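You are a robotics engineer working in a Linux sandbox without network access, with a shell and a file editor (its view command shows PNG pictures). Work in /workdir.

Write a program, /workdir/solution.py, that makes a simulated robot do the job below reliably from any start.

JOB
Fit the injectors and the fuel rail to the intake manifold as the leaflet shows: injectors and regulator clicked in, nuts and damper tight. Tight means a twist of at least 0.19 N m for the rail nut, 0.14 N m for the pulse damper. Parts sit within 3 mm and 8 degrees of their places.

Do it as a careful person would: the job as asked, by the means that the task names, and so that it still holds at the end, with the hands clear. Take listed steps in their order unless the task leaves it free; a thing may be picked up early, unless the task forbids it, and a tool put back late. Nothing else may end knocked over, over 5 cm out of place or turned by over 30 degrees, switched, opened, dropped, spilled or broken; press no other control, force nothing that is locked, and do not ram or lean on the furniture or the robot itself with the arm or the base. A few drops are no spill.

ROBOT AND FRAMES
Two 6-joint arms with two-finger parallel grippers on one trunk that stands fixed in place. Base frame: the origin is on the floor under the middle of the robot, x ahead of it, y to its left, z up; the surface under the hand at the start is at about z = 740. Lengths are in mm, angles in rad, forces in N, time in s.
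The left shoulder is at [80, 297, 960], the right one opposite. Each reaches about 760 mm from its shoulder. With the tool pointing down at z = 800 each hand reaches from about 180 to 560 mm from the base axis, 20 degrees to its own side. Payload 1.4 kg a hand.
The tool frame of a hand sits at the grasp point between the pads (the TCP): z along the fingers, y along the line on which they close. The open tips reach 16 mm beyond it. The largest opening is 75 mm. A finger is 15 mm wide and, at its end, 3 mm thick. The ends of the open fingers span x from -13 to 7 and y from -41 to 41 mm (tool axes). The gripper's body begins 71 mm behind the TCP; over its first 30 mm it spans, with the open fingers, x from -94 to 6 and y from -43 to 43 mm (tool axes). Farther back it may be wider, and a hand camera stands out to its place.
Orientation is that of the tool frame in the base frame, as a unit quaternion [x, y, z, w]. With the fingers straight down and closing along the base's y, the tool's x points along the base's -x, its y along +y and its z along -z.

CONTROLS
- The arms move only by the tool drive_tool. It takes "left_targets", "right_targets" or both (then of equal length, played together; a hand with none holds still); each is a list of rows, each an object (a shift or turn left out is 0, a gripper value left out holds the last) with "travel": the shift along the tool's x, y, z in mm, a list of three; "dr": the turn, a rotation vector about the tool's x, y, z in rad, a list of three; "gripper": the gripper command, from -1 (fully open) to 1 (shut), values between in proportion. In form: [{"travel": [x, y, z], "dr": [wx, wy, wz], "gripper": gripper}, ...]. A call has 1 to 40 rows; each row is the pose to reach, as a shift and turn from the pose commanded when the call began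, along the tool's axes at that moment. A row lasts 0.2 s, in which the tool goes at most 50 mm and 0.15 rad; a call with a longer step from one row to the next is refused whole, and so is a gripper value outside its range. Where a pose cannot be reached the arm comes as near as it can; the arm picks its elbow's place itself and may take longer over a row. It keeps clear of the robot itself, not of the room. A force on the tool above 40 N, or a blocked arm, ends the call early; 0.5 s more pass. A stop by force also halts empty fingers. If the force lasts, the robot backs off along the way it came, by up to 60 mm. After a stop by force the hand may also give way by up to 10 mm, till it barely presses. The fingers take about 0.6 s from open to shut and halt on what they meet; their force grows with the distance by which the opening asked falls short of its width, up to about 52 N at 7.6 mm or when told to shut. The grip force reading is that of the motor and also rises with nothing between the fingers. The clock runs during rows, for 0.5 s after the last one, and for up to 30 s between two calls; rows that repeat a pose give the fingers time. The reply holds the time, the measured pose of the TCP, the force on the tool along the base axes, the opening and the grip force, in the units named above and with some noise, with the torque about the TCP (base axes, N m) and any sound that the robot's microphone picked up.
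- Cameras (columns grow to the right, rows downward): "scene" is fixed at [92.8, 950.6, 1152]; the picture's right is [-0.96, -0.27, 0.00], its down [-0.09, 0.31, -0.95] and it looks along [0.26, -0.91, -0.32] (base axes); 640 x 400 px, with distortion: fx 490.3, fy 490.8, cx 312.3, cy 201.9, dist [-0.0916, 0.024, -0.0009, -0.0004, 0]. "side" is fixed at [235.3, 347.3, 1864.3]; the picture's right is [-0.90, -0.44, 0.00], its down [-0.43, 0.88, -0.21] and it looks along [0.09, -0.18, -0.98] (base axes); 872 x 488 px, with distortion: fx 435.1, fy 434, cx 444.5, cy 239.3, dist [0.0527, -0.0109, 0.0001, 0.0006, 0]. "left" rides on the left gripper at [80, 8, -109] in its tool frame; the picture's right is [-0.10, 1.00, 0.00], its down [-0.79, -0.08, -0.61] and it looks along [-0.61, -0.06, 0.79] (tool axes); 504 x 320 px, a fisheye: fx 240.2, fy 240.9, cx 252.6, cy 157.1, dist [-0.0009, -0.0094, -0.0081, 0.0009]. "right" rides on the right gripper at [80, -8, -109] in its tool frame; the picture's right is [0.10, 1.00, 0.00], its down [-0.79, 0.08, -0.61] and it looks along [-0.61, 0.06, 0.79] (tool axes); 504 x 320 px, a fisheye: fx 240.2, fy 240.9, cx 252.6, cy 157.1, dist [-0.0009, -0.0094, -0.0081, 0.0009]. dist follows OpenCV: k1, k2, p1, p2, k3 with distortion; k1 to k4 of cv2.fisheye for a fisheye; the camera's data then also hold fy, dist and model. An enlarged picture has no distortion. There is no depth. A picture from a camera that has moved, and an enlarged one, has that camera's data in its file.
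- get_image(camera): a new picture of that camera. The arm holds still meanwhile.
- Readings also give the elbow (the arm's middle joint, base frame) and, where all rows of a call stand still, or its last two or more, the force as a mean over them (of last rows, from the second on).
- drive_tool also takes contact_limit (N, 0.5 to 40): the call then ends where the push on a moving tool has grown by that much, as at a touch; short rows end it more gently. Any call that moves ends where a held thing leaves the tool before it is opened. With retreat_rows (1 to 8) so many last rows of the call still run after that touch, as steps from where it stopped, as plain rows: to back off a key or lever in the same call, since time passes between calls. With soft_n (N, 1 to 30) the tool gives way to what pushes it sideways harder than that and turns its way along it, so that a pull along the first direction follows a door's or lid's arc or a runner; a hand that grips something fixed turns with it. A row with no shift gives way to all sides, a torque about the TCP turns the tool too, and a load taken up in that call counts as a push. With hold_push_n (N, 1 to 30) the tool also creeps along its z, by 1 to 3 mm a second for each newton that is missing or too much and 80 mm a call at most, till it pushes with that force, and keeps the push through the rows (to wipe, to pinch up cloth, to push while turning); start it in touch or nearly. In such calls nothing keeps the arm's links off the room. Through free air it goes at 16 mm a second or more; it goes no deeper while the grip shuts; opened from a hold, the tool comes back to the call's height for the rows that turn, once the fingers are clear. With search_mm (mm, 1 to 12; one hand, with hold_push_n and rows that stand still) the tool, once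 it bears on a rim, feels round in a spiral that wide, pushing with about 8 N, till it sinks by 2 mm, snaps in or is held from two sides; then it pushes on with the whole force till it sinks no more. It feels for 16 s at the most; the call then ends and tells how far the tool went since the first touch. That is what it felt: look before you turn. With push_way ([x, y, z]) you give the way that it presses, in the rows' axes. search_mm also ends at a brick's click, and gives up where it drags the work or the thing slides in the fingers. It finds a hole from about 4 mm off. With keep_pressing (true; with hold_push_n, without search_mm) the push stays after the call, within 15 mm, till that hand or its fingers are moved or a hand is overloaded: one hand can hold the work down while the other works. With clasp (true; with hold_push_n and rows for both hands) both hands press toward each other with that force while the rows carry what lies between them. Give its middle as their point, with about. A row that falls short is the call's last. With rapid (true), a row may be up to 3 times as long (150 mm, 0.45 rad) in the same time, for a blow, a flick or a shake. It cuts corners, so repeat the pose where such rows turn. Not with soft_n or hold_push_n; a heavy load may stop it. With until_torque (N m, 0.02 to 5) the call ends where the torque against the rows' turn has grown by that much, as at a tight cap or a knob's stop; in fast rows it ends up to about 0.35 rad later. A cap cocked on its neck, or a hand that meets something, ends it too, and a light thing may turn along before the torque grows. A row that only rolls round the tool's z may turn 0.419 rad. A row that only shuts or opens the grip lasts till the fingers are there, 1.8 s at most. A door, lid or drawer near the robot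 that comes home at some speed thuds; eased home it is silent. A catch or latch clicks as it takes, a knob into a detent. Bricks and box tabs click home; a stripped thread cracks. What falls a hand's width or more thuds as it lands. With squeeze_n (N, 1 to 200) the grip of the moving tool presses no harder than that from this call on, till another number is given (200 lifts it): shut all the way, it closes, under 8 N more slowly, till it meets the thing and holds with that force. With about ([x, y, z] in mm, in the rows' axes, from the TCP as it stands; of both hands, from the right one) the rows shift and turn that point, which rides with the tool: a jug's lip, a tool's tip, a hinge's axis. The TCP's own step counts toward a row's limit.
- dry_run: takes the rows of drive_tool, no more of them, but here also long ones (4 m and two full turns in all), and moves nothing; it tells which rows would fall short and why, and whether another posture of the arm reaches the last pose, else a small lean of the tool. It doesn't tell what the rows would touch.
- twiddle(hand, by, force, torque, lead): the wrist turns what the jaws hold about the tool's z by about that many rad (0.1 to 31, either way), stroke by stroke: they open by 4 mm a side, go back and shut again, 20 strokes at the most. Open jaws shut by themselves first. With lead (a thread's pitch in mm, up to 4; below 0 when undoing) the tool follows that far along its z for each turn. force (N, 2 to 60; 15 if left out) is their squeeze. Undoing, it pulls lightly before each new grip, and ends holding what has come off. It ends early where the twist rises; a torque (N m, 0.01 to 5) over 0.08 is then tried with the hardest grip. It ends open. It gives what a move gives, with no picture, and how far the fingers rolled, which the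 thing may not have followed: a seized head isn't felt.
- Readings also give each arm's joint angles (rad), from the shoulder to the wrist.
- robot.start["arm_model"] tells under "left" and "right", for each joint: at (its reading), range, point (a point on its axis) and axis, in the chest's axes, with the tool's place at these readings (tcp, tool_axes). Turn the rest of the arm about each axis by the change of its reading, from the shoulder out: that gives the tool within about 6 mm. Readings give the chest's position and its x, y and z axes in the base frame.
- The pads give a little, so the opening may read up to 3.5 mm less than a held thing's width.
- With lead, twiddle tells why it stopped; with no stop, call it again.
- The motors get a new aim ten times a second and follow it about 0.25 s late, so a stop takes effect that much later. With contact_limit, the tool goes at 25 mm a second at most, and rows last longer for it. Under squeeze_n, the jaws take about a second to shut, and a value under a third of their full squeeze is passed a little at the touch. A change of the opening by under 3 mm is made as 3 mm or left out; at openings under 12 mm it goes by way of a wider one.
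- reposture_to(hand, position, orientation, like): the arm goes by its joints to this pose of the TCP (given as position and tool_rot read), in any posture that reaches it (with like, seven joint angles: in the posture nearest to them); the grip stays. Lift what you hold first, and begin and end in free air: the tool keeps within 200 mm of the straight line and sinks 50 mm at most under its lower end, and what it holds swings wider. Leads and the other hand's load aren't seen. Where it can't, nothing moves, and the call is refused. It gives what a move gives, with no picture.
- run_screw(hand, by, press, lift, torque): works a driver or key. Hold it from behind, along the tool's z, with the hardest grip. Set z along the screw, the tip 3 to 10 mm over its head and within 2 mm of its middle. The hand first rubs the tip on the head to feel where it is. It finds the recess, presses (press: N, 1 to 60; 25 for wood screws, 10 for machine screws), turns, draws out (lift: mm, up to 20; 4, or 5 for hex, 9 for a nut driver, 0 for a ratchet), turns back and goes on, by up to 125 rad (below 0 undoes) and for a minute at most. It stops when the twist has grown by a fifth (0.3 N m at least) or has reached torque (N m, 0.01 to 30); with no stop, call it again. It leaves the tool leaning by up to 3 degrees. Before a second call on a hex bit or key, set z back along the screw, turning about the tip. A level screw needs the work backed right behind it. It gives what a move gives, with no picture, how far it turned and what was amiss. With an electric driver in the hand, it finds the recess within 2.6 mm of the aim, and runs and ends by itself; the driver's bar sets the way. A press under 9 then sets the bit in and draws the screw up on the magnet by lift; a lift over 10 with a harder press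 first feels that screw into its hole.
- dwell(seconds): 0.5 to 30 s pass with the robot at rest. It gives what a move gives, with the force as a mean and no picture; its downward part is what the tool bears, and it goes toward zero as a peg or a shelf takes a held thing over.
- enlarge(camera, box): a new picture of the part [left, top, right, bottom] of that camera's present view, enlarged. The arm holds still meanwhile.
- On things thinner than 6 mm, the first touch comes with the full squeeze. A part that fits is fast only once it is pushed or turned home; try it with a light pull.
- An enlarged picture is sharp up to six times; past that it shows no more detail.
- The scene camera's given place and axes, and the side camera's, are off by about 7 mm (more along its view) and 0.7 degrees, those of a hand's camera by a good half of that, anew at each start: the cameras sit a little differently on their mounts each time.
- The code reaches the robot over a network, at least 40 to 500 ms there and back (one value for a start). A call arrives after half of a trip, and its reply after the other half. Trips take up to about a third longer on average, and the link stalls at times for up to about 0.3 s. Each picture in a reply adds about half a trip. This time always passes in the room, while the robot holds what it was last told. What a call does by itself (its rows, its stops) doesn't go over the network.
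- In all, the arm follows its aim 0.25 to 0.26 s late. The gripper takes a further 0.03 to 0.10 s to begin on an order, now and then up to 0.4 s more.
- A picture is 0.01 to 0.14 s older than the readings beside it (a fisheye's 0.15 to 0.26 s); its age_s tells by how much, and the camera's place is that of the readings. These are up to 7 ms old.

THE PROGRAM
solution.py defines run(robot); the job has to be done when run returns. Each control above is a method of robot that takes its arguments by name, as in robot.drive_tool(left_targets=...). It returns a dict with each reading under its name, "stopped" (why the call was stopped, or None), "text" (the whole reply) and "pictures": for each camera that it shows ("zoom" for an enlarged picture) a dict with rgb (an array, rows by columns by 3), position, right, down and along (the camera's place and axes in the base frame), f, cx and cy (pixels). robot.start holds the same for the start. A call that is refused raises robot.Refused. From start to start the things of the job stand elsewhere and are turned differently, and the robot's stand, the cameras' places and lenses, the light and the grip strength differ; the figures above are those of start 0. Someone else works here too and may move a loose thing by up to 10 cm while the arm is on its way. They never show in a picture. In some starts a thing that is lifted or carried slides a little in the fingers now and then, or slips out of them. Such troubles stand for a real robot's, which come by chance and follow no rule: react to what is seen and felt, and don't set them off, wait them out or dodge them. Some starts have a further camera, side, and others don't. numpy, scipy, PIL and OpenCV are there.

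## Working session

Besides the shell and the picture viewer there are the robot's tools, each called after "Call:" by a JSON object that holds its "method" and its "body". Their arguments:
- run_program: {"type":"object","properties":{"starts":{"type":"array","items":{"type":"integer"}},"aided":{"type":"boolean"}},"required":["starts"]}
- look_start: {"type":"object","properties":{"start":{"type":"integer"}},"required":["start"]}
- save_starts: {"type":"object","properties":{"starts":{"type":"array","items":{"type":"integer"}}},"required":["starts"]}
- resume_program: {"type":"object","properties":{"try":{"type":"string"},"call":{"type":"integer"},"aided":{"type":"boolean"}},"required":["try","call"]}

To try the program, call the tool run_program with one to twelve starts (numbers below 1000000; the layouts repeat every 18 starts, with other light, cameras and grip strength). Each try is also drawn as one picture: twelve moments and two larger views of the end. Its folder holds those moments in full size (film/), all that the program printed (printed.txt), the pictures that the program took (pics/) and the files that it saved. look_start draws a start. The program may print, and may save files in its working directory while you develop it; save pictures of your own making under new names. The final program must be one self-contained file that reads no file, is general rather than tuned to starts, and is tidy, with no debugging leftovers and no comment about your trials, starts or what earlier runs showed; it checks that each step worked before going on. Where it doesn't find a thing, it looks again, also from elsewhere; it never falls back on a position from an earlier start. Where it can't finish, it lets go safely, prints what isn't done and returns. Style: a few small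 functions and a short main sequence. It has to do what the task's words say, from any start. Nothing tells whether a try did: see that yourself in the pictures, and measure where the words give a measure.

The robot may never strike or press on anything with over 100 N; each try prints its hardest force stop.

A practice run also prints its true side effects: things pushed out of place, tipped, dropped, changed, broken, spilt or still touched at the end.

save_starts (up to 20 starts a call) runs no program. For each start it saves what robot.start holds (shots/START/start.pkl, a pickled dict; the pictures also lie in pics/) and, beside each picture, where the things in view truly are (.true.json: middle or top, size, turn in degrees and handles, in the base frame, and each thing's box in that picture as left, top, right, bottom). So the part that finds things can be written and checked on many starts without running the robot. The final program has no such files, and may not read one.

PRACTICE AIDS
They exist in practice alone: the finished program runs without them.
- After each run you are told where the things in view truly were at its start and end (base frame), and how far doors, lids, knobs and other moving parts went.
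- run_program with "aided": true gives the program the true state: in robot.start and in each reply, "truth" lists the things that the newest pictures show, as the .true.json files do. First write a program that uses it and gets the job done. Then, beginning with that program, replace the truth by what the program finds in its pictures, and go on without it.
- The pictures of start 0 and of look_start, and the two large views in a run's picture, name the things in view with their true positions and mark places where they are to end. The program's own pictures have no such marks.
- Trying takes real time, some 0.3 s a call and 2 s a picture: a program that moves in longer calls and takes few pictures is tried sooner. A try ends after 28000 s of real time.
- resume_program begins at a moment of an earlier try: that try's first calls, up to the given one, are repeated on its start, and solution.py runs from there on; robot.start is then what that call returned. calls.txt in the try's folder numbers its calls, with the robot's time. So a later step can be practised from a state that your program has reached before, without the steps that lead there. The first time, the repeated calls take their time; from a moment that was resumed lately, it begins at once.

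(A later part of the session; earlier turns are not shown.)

```bash
cd /workdir; cat src/l_job.py; grep -n -E "ease_on|measure" runs/066_start92/log.txt | head -80 | cut -c1-220
```

```text
# ---------------------------------------------------------------- the job

class Step:
    """A step of the leaflet: a kind of part and its seats on the manifold or the rail.

    The part enters its seat at a height over it, must be within some mm there and goes in to a depth, under a push.
    Then it may have to be pressed till it clicks, or be screwed down a length of thread to a torque.
    """

    def __init__(self, kind, host, seats, entry, within, depth=2.5, push=0.0, clicks=False, thread=0.0, torque=0.0):
        self.kind, self.host, self.seats, self.entry, self.within, self.depth = kind, host, seats, entry, within, depth
        self.push, self.clicks, self.thread, self.torque = push, clicks, thread, torque
        self.lead = 0.8 * within * (kind is not RAIL)

    def open_seats(self, bench):
        host = bench.all(self.host)[0].at
        seats = pose(apply(host, self.seats[:, :3, 3]), self.seats[:, :3, :3])
        taken = [thing.at[:2, 3] for thing in bench.all(self.kind) if thing.fitted]
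        return seats[[all(norm(seat[:2, 3] - place) > 10 for place in taken) for seat in seats]]


STEPS = [Step(SEAL, MANIFOLD, pose(PORTS + Z * PORT_FLOOR), 4.5, 0.6, push=4),
         Step(INJECTOR, MANIFOLD, pose(PORTS + Z * 36), 19.5, 1.0, push=6, clicks=True),
         Step(SPACER, MANIFOLD, pose(STUDS + Z * BOSS_TOP), 51, 0.8, push=4),
         Step(RAIL, MANIFOLD, pose([Z * RAIL_SEAT]), 17.5, 0.8, 10.5),
         Step(NUT, MANIFOLD, pose(STUDS + Z * 137.8), 10.2, 0.6, 8.4, thread=7.4, torque=0.19),
         Step(REGULATOR, RAIL, upright([SOCKET + Z * 36.2], -np.pi / 2), 8.8, 0.7, push=9, clicks=True),
         Step(DAMPER, RAIL, pose([NIPPLE + Z * 37.8]), 9.2, 0.6, 7.4, thread=4.2, torque=0.14)]


def enter(arm, step, seat, host):
    """Lowers the held part into its seat, or starts it on its thread. Returns the seat as it has been measured.

    A soft wrist gives way under a push and lets the part slide from under it, so the part starts on the wrist's side.
    """
    thing, tried = arm.load, []
    wrist = apply(seat @ inverse(thing.hold), -TCP - 35 * Z) - seat[:3, 3]
    inward = wrist * [1, 1, 0] / max(norm(wrist[:2]), 0.4 * wrist[2])
    for along, across in ((1, 0), (2, 0), (1, 1), (1, -1), (0, 0)):
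        aside = step.lead * (along * inward + across * np.cross(Z, unit(inward)))
        seat = line_up(arm, seat, step.entry, step.within, host, aside, tried)
        if (ease_on if is_level(arm) else lower)(arm, step, seat) and (not step.thread or start_thread(arm)):
            return seat
        arm.push(1)
        arm.jaws(0, thing.kind.squeeze)
        arm.slide(shifted(arm.at, Z * (step.entry + 10 - rise(thing, seat))), 0.4)
    raise Trouble(f"the {step.kind.name} does not go into its seat")


def lower(arm, step, seat):
    """Pushes the held part down, and harder only once it is in; tells whether it has gone all the way.

    The rail goes on in a soft grip, as a firm one would lever the injectors out of their clicks.
    """
    thing, force = arm.load, 3 if step.kind is RAIL else 4
    if step.kind is RAIL:
        arm.jaws(0, 5)
    arm.push(force, (rise(thing, seat) - step.depth + 3) / force + 1)
    for _ in range(3 if step.push else 0):
        before = rise(thing, seat)
        if before > step.depth and slide_of(thing, seat) > 2.5:
            break
        arm.press(feet(thing.kind, thing.at).mean(0), step.push)
        arm.push(3, max(rise(thing, seat), 3) / 3)
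        if not step.depth < rise(thing, seat) < before - 1.5:
            break
    return rise(thing, seat) < step.depth and slide_of(thing, seat) < 9


def is_level(arm):
    """Whether the hand holds its load from the side, with one finger under it."""
    return abs(arm.at[2, 1]) > 0.7


def ease_on(arm, step, seat):
    """Lowers the rail with a level hand, which is too soft to push, and looks whether it is on the studs."""
    thing = arm.load
    for squeeze, height in ((200, step.depth + 2), (5, 2)):
        arm.jaws(0, squeeze)
        arm.slide(shifted(arm.at, Z * (height - rise(thing, seat))), 0.15)
    marks, size = marks_on(thing, thing.at)
    sight_load(watch(arm, marks.mean(0), thing, []), marks, size, [])
    return rise(thing, seat) < step.entry - 2 and slide_of(thing, seat) < 2.5


def start_thread(arm):
    """Turns the held part by a sixth under a light push; tells whether it then holds against a light pull."""
    thing = arm.load
    swing(arm, thing, inverse(upright(thing.at[:3, 3], yaw_of(thing.at))) @ arm.at, SIXTH, 0.1,
          hold_push_n=4, push_way=(-arm.at[2, :3]).tolist())
    height = thing.at[2, 3]
    arm.push(-3, 3)
    return thing.at[2, 3] - height < 9


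def click_in(arm):
    for force in (23, 30, 33):
        if not arm.clicked():
            arm.press(arm.load.at[:3, 3], force)
    if not arm.clicked():
        raise Trouble(f"the {arm.load.kind.name} does not click in")


def rise(thing, seat):
    return (feet(thing.kind, thing.at) - feet(thing.kind, seat))[:, 2].mean()


def slide_of(thing, seat):
    return norm((feet(thing.kind, thing.at) - feet(thing.kind, seat)).mean(0)[:2])


def is_seated(arm, thing):
    """Looks with both hands' cameras whether a part that the arm has let go sits in its seat."""
    thing.rest, tried = thing.seat, []
    marks, size = marks_on(thing, thing.seat)
    for attempt in range(3):
        slack = (0.1 + 0.1 * attempt) * min(1, 30 / thing.shape.reach)
        eyes = watch(arm.other if attempt == 1 else arm, marks.mean(0), thing, tried)
        views = [view for one in eyes for view in pictures(one, marks, size)]
        if measure(views, thing, [2, 2, 3, slack, slack, slack / 2], 0.6) > 0.38:
            off = feet(thing.kind, thing.at) - feet(thing.kind, thing.seat)
            return (np.abs(off) < [4, 4, 2.6]).all() and angle(thing.at[:3, 2], thing.seat[:3, 2]) < 0.1
    raise Lost(thing)


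def press_flat(arm, thing, over):
    """From a pose over it, presses with both fingertips on a ring that sits askew, a little toward its high side."""
    park(arm.other)
    move(arm, over)
    up = thing.at[:3, 2] * np.sign(thing.at[2, 2])
    point = thing.middle + up * thing.shape.middle[2] - 3 * unit(up * [1, 1, 0])
    tips = apply(arm.at, [[-5, 0, 15.5], [7, 0, 15.5]])
    lowest = tips[0] + (tips[1] - tips[0]) * np.clip(0.5 + (tips[0, 2] - tips[1, 2]) / 3, 0, 1)
    arm.jaws(13)
    arm.slide(shifted(arm.at, point + 4 * Z - lowest), 0.5, 0.8)
    arm.push(3, 2)
    arm.press(point, 9)
    arm.push(1)
    arm.slide(arm.at @ pose(-Z * BACK), 0.6)
    arm.jaws(40)


def insert(bench, step):
    """Fetches a part, puts it into its seat or onto its thread, and lets go. Returns the arm and the part."""
    loose = [thing for thing in bench.all(step.kind) if not thing.fitted]
    seats = shifted(step.open_seats(bench), Z * step.thread)
    arm, seat = fetch(bench, loose, seats, step.entry - step.thread, SIXTH * bool(step.thread))
    thing = arm.load
    if steps_left(bench)[0] is not step:
        raise Trouble("a part has come loose again")
    thing.seat = enter(arm, step, shifted(seat, -Z * step.thread), bench.all(step.host)[0])
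    thing.sunk, thing.caught = step.entry, bool(step.thread)
    if step.clicks:
        click_in(arm)
    if not is_level(arm):
        ease_off(arm)
    let_go(arm, arm.width, upright(thing.seat[:3, 3] + Z * step.thread, yaw_of(thing.at)) if step.thread else None)
    return arm, thing


def fit_part(bench, step):
    """Fits one part and checks that it sits."""
    begun = [(None, thing) for thing in bench.all(step.kind) if thing.caught and not thing.fitted]
    arm, thing = begun[0] if begun else insert(bench, step)
    if step.thread:
        arm = screw_down(bench, thing, step.torque)
    over = arm.at
    for _ in range(3):
        thing.fitted = is_seated(arm, thing) or step.clicks
        if thing.fitted or step.kind is not SEAL or slide_of(thing, thing.seat) > 5:
            break
        press_flat(arm, thing, over)
    if not thing.fitted:
        raise Trouble(f"the {step.kind.name} does not sit in its place")
    if step.kind is INJECTOR:
        thing.rest = upright(thing.seat[:3, 3], yaw_of(thing.at))


def note_pops(bench):
    """A pop tells that the part nearest to the hand has come out of its click: it has to be fitted again."""
    covered = any(rail.fitted for rail in bench.all(RAIL))
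    for arm in bench.arms:
        clicked = [thing for thing in bench.all(REGULATOR if covered else INJECTOR) if thing.sunk]
        for (sound, place), (following, _) in itertools.pairwise(arm.sounds + [(None, None)]):
            if sound == "pop" and following != "snap" and clicked:
                nearest = min(clicked, key=lambda thing: norm(thing.middle - place))
                nearest.fitted &= bool(norm(nearest.middle - place) > 120)
        arm.sounds.clear()


def steps_left(bench):
    note_pops(bench)
    return [step for step in STEPS if sum(thing.fitted for thing in bench.all(step.kind)) < len(step.seats)]
1:[1483    13]   measure 0.60 1.6s r[-1.3  0.6  0.8] l[0.1 0.4 0.8] hold[ 0.7  0.1 -0.2  0.   0.1  0.1] [  1.7   2.8 140.1] z[-0.01  0.    1.  ] x[1.   0.   0.01]
2:[1495    23]   measure 0.59 1.7s r[ 0.8  0.1 -0.8] l[-0.  -0.9 -0.7] hold[-0.8  0.1  0.2 -0.  -0.  -0.2] [  1.    1.9 124.6] z[0. 0. 1.] x[ 1. -0. -0.]
3:[1508    33]   measure 0.60 1.8s r[ 0.  -0.2  0.3] l[-0.2  0.   0.1] hold[ 0.  -0.   0.   0.  -0.1  0. ] [  1.4   0.8 125. ] z[-0.  0.  1.] x[ 1.   -0.01  0.  ]
4:[1518    42]   measure 0.60 1.8s r[ 0.1 -0.3  0.2] l[ 0.3 -0.2 -0.2] hold[-0.1  0.1 -0.   0.   0.1 -0. ] [  1.2   1.5 124.2] z[-0. -0.  1.] x[1. 0. 0.]
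5:[1531    52]   measure 0.59 1.8s r[ 0.4 -0.8  0.4] l[-0.1  0.1  0.1] hold[0. 0. 0. 0. 0. 0.] [  1.9   0.7 125. ] z[-0.  0.  1.] x[ 1.   -0.01  0.  ]
6:[1544    62]   measure 0.60 1.9s r[0.  0.4 0. ] l[-0.2  0.1  0.3] hold[-0.1  0.1 -0.  -0.  -0.   0. ] [  0.8   1.4 123.5] z[-0.  0.  1.] x[ 1. -0.  0.]
7:[1557    72]   measure 0.59 1.9s r[-0.9  0.8 -0.5] l[ 0.2  0.3 -0.1] hold[ 0.1 -0.   0.  -0.  -0.  -0.1] [  1.2   1.8 124.4] z[-0.  0.  1.] x[ 1. -0.  0.]
8:[1570    82]   measure 0.60 2.0s r[ 0.5 -0.5  0.2] l[-0.1 -0.1 -0.3] hold[ 0.1 -0.1  0.   0.  -0.   0.1] [  1.9   1.7 125.3] z[-0. -0.  1.] x[ 1. -0.  0.]
9:[1582    92]   measure 0.60 2.0s r[ 0.5 -0.5 -0.4] l[ 0.2 -0.2  0. ] hold[-0.1 -0.  -0.   0.   0.  -0. ] [  1.4   0.7 123.4] z[0. 0. 1.] x[ 1.   -0.01 -0.  ]
10:[1595   102]   measure 0.59 1.9s r[-0.2 -0.1  0.2] l[-0.1  0.1 -0.1] hold[ 0.1  0.   0.   0.  -0.1 -0. ] [  1.9   1.  125. ] z[-0.01  0.    1.  ] x[ 1.   -0.01  0.01]
11:[1608   113]   measure 0.60 1.7s r[ 0.1  0.  -0.5] l[-0.1  0.1  0.2] hold[ 0.  0.  0.  0. -0.  0.] [  1.1   1.8 121.7] z[0.   0.01 1.  ] x[ 1. -0. -0.]
12:[1621   123]   measure 0.60 1.8s r[-0.2  0.7  0.2] l[-0.  -0.   0.1] hold[-0. -0. -0.  0.  0. -0.] [  0.8   1.6 123.2] z[0. 0. 1.] x[ 1. -0. -0.]
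13:[1635   138]   measure 0.64 1.5s r[ 0.9 -1.5  2.1] l[-0.4  0.5 -0.9] hold[ 0.3 -0.4  0.1 -0.4  0.2 -0.3] [  3.7   1.  116.7] z[-0.03 -0.04  1.  ] x[ 1.   -0.02  0.03]
14:[1635   138]   ease_on False true [592.0, 50.0, 882.0] -91.0 3
17:[1649   151]   measure 0.57 1.6s r[-1.4  0.6 -1.4] l[-0.3 -0.1  0.4] hold[ 0.3 -0.3 -0.1 -0.2 -0.  -0. ] [  0.1   1.6 137.5] z[0.01 0.02 1.  ] x[ 1.   -0.   -0.01]
18:[1662   161]   measure 0.59 1.8s r[ 0.2  0.5 -1. ] l[ 0.1 -0.3  0.1] hold[-0.4  0.1  0.2  0.  -0.3 -0.1] [  0.6   1.3 122.6] z[0. 0. 1.] x[ 1. -0. -0.]
19:[1675   171]   measure 0.60 2.1s r[-0.6  0.9  0.4] l[ 0.2 -0.6 -0.3] hold[-0.1 -0.  -0.   0.1  0.  -0.1] [  0.8   1.5 124.7] z[ 0. -0.  1.] x[ 1. -0. -0.]
20:[1687   182]   measure 0.60 2.1s r[ 0.5 -0.7  0.3] l[ 0.1  0.  -0. ] hold[-0.1  0.1 -0.   0.   0.   0. ] [  0.9   1.2 124.6] z[-0.  0.  1.] x[ 1. -0.  0.]
21:[1700   193]   measure 0.59 2.0s r[-0.1 -0.  -0.3] l[ 0.   0.  -0.2] hold[ 0.1 -0.1 -0.   0.  -0.   0. ] [  1.    0.8 123.8] z[-0.    0.01  1.  ] x[ 1. -0.  0.]
22:[1713   203]   measure 0.61 2.1s r[ 0.5 -0.7 -0.2] l[0.  0.1 0. ] hold[-0.1  0.1  0.   0.   0.   0. ] [  0.9   1.1 123.9] z[ 0. -0.  1.] x[ 1. -0. -0.]
23:[1726   214]   measure 0.60 2.0s r[ 0.5 -0.5  0.8] l[-0.1 -0.   0. ] hold[-0.2  0.2 -0.1  0.   0.2 -0. ] [  1.3   2.  124.5] z[-0. -0.  1.] x[ 1. -0.  0.]
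24:[1739   224]   measure 0.61 1.9s r[-0.5  0.7 -0.1] l[0.2 0.4 0.3] hold[ 0.2 -0.   0.  -0.  -0.1  0. ] [  0.6   2.  123.3] z[-0.  0.  1.] x[ 1. -0.  0.]
25:[1752   235]   measure 0.61 1.8s r[-0.2 -0.  -0.7] l[-0.1 -0.1 -0.2] hold[ 0.2 -0.2  0.   0.  -0.1  0. ] [  0.8   0.4 121.7] z[-0.    0.01  1.  ] x[ 1. -0.  0.]
26:[1766   251]   measure 0.64 1.6s r[ 0.8 -0.7  1.9] l[-1.1 -0.4 -0.6] hold[ 0.1 -0.1 -0.   0.   0.4 -0.6] [  4.2   1.1 116.8] z[-0.03 -0.04  1.  ] x[ 1.   -0.02  0.03]
27:[1766   251]   ease_on False true [593.0, 50.0, 882.0] -91.0 3
28:[1780   266]   measure 0.57 1.6s r[-1.5  0.9 -1. ] l[0.2 0.7 0.7] hold[ 0.4 -0.4 -0.1 -0.3 -0.2 -0.2] [  0.4   2.5 138.2] z[0.   0.02 1.  ] x[ 1. -0. -0.]
29:[1791   275]   measure 0.56 1.7s r[-0.5  1.  -0.2] l[-0.2 -0.5 -0.1] hold[-0.7  0.   0.2  0.  -0.1 -0.1] [  0.4   3.  124.9] z[-0.   -0.01  1.  ] x[1. 0. 0.]
30:[1804   285]   measure 0.60 1.9s r[ 1.3 -1.7 -0.5] l[ 0.  -0.5 -0.4] hold[-0.1  0.1 -0.   0.1 -0.1 -0. ] [  1.5   0.3 122.5] z[0. 0. 1.] x[ 1.  0. -0.]
31:[1817   294]   measure 0.60 1.8s r[-0.2  0.3 -0.4] l[-0.   0.4  0.1] hold[ 0. -0.  0.  0.  0.  0.] [ -0.1   0.9 122.8] z[ 0.01 -0.    1.  ] x[ 1.   -0.   -0.01]
32:[1831   309]   measure 0.65 1.5s r[ 0.5 -0.7  2. ] l[-0.7  0.  -0.2] hold[ 0.1 -0.2 -0.1  0.   0.4 -0.5] [  3.7   1.1 116.9] z[-0.02 -0.04  1.  ] x[ 1.   -0.02  0.02]
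33:[1831   310]   ease_on False true [592.0, 50.0, 882.0] -91.0 3
34:[1845   324]   measure 0.58 1.5s r[-0.8  1.1 -0.9] l[0.7 0.8 0.3] hold[ 0.4 -0.3 -0.1 -0.2 -0.3 -0.4] [  0.3   2.3 138.9] z[-0.    0.03  1.  ] x[ 1. -0.  0.]
35:[1858   333]   measure 0.57 1.7s r[-0.3  0.4 -0.4] l[-0.1 -0.9 -0.2] hold[-0.6  0.1  0.1  0.1 -0.  -0.1] [  0.3   1.9 123.9] z[ 0. -0.  1.] x[ 1.  0. -0.]
36:[1870   342]   measure 0.57 1.7s r[ 0.4 -0.7  0.2] l[-0.2 -0.1 -0. ] hold[-0.1  0.1 -0.   0.1  0.1 -0. ] [  1.7   0.7 124.7] z[-0.  0.  1.] x[ 1.   -0.01  0.  ]
37:[1883   352]   measure 0.56 1.8s r[-0.4  0.9 -0.2] l[0.3 0.3 0.3] hold[ 0.3 -0.1  0.   0.   0.1  0.1] [  1.5   1.8 123.7] z[ 0. -0.  1.] x[ 1.  0. -0.]
38:[1896   361]   measure 0.59 1.7s r[ 0.1 -0.8 -0.3] l[-0.2 -0.3 -0.3] hold[-0.2  0.  -0.1  0.1 -0.1 -0.1] [  0.7   0.1 122.3] z[0. 0. 1.] x[ 1. -0. -0.]
39:[1910   376]   measure 0.64 1.5s r[ 1.1 -0.5  1.6] l[-0.8 -0.5 -0.5] hold[ 0.  -0.1 -0.   0.   0.3 -0.7] [  3.8   1.  116.6] z[-0.03 -0.04  1.  ] x[ 1.   -0.02  0.03]
40:[1910   377]   ease_on False true [592.0, 50.0, 882.0] -91.0 3
43:[1924   391]   measure 0.61 1.6s r[-2.6  1.6 -0.6] l[-0.4  1.2  0.4] hold[ 0.3 -1.  -0.2  0.3  0.2  0.5] [  0.3   2.7 136.2] z[0.   0.01 1.  ] x[ 1.    0.01 -0.  ]
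44:[1937   400]   measure 0.60 1.7s r[ 1.5 -1.1 -1.4] l[ 0.5 -0.3 -0.4] hold[-0.3  0.   0.2 -0.1 -0.2 -0.1] [  2.2   0.3 123.9] z[0.   0.01 1.  ] x[ 1.   -0.01 -0.  ]
45:[1950   410]   measure 0.60 1.7s r[ 1.3 -1.4  0.9] l[ 0.  -0.1 -0. ] hold[-0.2  0.3 -0.   0.   0.   0.1] [  1.8  -0.  124.5] z[0. 0. 1.] x[ 1.   -0.01 -0.  ]
46:[1963   419]   measure 0.60 1.8s r[-0.7  0.8 -0.2] l[-0.   0.1 -0.1] hold[-0.1  0.  -0.  -0.  -0.   0. ] [ -0.3   1.8 123.6] z[0. 0. 1.] x[ 1. -0. -0.]
47:[1974   429]   measure 0.59 1.8s r[-1.3  1.8 -0.4] l[ 0.1 -0.1 -0.1] hold[ 0.2 -0.1  0.1  0.  -0.1 -0. ] [ -0.3   2.6 124.1] z[-0.  0.  1.] x[1. 0. 0.]
48:[1987   438]   measure 0.60 1.8s r[ 1.  -1.2  0.4] l[-0.  -0.1  0. ] hold[-0.2  0.1 -0.   0.   0.   0. ] [  1.7   0.3 123.8] z[0. 0. 1.] x[ 1.  0. -0.]
49:[2000   447]   measure 0.61 1.8s r[-0.4  0.2 -0.4] l[-0.3  0.   0.2] hold[ 0.1 -0.1  0.   0.  -0.  -0. ] [  0.8   0.9 124.4] z[0. 0. 1.] x[ 1. -0. -0.]
50:[2014   463]   measure 0.54 1.6s r[ 0.6 -0.9  2.1] l[-0.5 -1.1 -0.5] hold[-0.4 -0.1 -0.1  0.1  0.1 -1.4] [  3.9   1.6 116.1] z[-0.04 -0.04  1.  ] x[ 1.   -0.03  0.04]
51:[2014   463]   ease_on False true [592.0, 51.0, 881.0] -92.0 4
62:[2060   508]   measure 0.58 1.1s l[0.3 0.8 0.1] r[ 0.  -0.7  1.4] hold[ 0.  -0.6 -0.4 -0.2  0.4 -0.7] [ 0.4 44.3 65.7] z[0.01 0.   1.  ] x[ 1.   -0.02 -0.01]
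63:[2071   517]   measure 0.59 1.1s l[-0.1 -1.2 -0.2] r[-0.  -0.2 -0.1] hold[ 0.2 -0.   0.3 -0.  -0.5 -0.5] [-1.7 43.4 56.8] z[-0.01 -0.    1.  ] x[ 1.   -0.01  0.01]
64:[2082   525]   measure 0.59 1.0s l[0.3 0.5 0. ] r[-0.2 -0.  -0.2] hold[-0.   0.1 -0.1  0.1 -0.1 -0.5] [-1.8 45.2 55.7] z[ 0. -0.  1.] x[ 1.   -0.01 -0.  ]
65:[2093   534]   measure 0.58 1.2s l[-0.4  0.1 -0.2] r[ 0.   0.2 -0.1] hold[ 0.1 -0.2 -0.  -0.2 -0.1 -0.6] [-0.6 44.3 56.5] z[0. 0. 1.] x[ 1.   -0.01 -0.  ]
71:[2109   552]   measure 0.63 1.1s l[ 0.1 -0.6  0.5] r[-0.3 -0.   1.1] [-0.7 43.7 36.5] z[0.01 0.   1.  ] x[ 1.   -0.04 -0.01]
79:[2140   584]   measure 0.52 5.6s r[ 1.  -0.9 -0.6] l[-0.4  1.1  0.7] hold[ 2.7  0.1  0.2  0.3 -0.3 -0.9] [  5.1  -0.1 140.8] z[-0.01  0.    1.  ] x[ 1.   -0.02  0.01]
80:[2151   594]   measure 0.52 2.9s r[0.2 0.4 0.3] l[ 0.4 -0.3 -0.5] hold[-0.5  0.  -0.2 -0.1 -0.  -0.1] [  0.9   1.  131. ] z[0. 0. 1.] x[ 1. -0. -0.]
81:[2161   602]   measure 0.54 1.6s r[-0.5  0.6 -0.5] l[ 0.3 -0.6 -0.6] hold[ 0.1 -0.1 -0.1 -0.   0.2 -0. ] [  0.9   1.2 125.9] z[ 0. -0.  1.] x[ 1.  0. -0.]
82:[2173   610]   measure 0.57 1.7s r[-0.3  0.4 -0.2] l[ 0.1 -0.3 -0.4] hold[ 0.  -0.1 -0.  -0.   0.1  0.1] [  0.5   0.2 124.6] z[0. 0. 1.] x[ 1.  0. -0.]
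83:[2186   625]   measure 0.56 1.4s r[-0.4 -0.1  1.8] l[-2.   1.2  1.2] hold[ 0.1  0.   0.   0.4 -0.6 -0.7] [  2.    1.5 116.1] z[-0.04 -0.04  1.  ] x[ 1.   -0.02  0.04]
84:[2186   625]   ease_on True true [591.0, 51.0, 881.0] -91.0 3
85:[2196   633]   measure 0.60 1.7s r[ 1.2 -1.  -0.7] l[ 1.7  0.4 -0.5] [  0.5  -0.8 102.1] z[-0.04  0.    1.  ] x[ 1.   -0.    0.04]
93:[2222   654]   measure 0.62 1.2s r[ 0.5 -0.3 -1.6] l[ 0.2  2.1 -0.7] hold[ 3.7  0.4  0.4  1.4 -3.4 -0.4] [ 25.1 -91.5 154.5] z[0.03 0.06 1.  ] x[-0.51 -0.86  0.06]
94:[2233   662]   measure 0.62 1.1s r[0.1 0.5 0.4] l[ 0.7  1.3 -0.1] hold[-0.1 -0.1  0.1  0.6 -0.   0.1] [ 27.2 -86.7 152.5] z[-0.01  0.01  1.  ] x[-0.5  -0.87  0.  ]
95:[2244   670]   measure 0.62 1.1s r[ 0.1  0.4 -0.3] l[ 0.   0.4 -0.1] hold[ 0.1  0.  -0.   0.9  0.2  0.6] [ 27.5 -87.  152.2] z[-0.02  0.    1.  ] x[-0.49 -0.87 -0.  ]
96:[2253   676]   measure 0.62 1.1s r[-0.4  0.8  0.1] l[ 0.1  0.1 -0. ] hold[-0.   0.   0.1  0.4 -0.9  0.4] [ 26.7 -86.6 151.8] z[0.   0.01 1.  ] x[-0.5  -0.87  0.01]
97:[2264   683]   measure 0.62 1.1s r[ 0.4 -0.6  0.4] l[-0.1 -0.  -0.2] hold[ 0.1  0.1  0.   0.7 -0.3 -0.2] [ 26.8 -88.  151.4] z[-0.    0.01  1.  ] x[-0.5  -0.86  0.01]
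98:[2272   689]   measure 0.63 1.2s r[-0.5  0.3 -0.1] l[-0.4  0.1 -0.1] hold[-0.2  0.   0.  -0.1  0.7 -0.4] [ 26.7 -87.1 150.9] z[-0.01 -0.01  1.  ] x[-0.5  -0.86 -0.01]
99:[2283   697]   measure 0.62 1.1s r[ 0.4 -0.9 -0.6] l[0.4 0.  0.1] hold[ 0.  -0.   0.   0.2 -1.2 -0.1] [ 27.7 -88.  151.7] z[0.01 0.02 1.  ] x[-0.51 -0.86  0.02]
100:[2294   704]   measure 0.62 1.1s r[-0.8  1.2  0.5] l[-0.3  0.2  0.3] hold[-0.2  0.1 -0.   0.4  0.4  0.1] [ 26.  -86.3 149.2] z[-0.01 -0.    1.  ] x[-0.49 -0.87 -0.01]
101:[2305   711]   measure 0.63 1.1s r[ 1.  -2.1 -0.3] l[-0.1 -0.3 -0.3] hold[ 0.1 -0.1 -0.  -0.5 -0.8  0.1] [ 26.9 -89.4 148.3] z[0.01 0.01 1.  ] x[-0.51 -0.86  0.02]
102:[2315   718]   measure 0.62 1.1s r[ 0.6 -0.5  0.4] l[ 0.3 -0.1 -0. ] hold[ 0.   0.   0.1  0.1  0.4 -0.2] [ 27.2 -87.7 151.5] z[-0.01 -0.    1.  ] x[-0.5  -0.86 -0.01]
103:[2326   726]   measure 0.62 1.6s r[ 0.   0.5 -1. ] l[ 0.  -0.3  0. ] hold[ 0.3  0.   0.  -0.   1.  -0.3] [ 26.3 -86.6 150. ] z[-0.01 -0.02  1.  ] x[-0.5  -0.86 -0.02]
104:[2337   733]   measure 0.62 1.1s r[-0.6  0.7  0.4] l[-0.1  0.1  0.2] hold[-0.   0.  -0.1  0.3 -0.3  0.3] [ 25.8 -87.1 150.6] z[-0.01  0.01  1.  ] x[-0.5  -0.87  0.  ]
111:[2350   747]   measure 0.69 0.7s r[-0.1 -0.5  2.3] [ 26.1 -88.  145.2] z[0.02 0.   1.  ] x[-1.   -0.04  0.02]
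124:[2413   789]   measure 0.70 0.6s r[ 0.4 -0.5 -0.3] [ 26.  -88.1 142.6] z[0.03 0.02 1.  ] x[ 1.    0.02 -0.03]
137:[2476   830]   measure 0.69 0.7s r[-0.2 -0.2 -0.5] [ 26.1 -88.  140.3] z[0.02 0.01 1.  ] x[ 1.    0.01 -0.02]
149:[2534   898]    !! drive_tool stopped in row 3 (right hand): the torque grew by the amount asked; the commanded pose is now the measured one {} ['stopped in row 3 (right hand): the torque grew by the amount asked; th
152:[2558   923]   measure 0.62 1.4s r[-1.8  1.7 -0.3] l[-1.9 -1.7 -0.6] [ 25.6 -88.  137.5] z[-0.02 -0.01  1.  ] x[0.8  0.6  0.03]
161:[2587   946]   measure 0.67 1.2s r[1.9 2.5 2.5] l[ 0.1 -0.5  2.2] hold[-0.3 -0.3 -1.   1.1 -1.2  2. ] [-148.1    3.2   18.3] z[ 0.01 -0.04  1.  ] x[0.47 0.88 0.03]
162:[2596   953]   measure 0.67 1.3s r[ 1.2 -0.8 -0.4] l[ 0.3 -0.2 -0.5] hold[-0.   0.2  0.3 -0.5  0.4 -1.3] [-149.6    0.6   13.1] z[-0.01  0.01  1.  ] x[ 0.52  0.85 -0.01]
169:[2627   976]   measure 0.62 1.2s l[-1.3 -1.8  0.1] r[-0.5 -1.7  0.9] hold[-0.2  0.1 -0.2 -0.2  0.8 -0.5] [ 25.   85.9 159.8] z[-0.02  0.01  1.  ] x[-0.7   0.71 -0.02]
170:[2635   983]   measure 0.63 1.1s l[-1.  -1.6  0.2] r[-0.9 -0.3  0.6] hold[-0.1 -0.1 -0.1  0.3 -0.2  0.6] [ 25.   86.5 152.6] z[0.01 0.   1.  ] x[-0.71  0.7   0.  ]
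```

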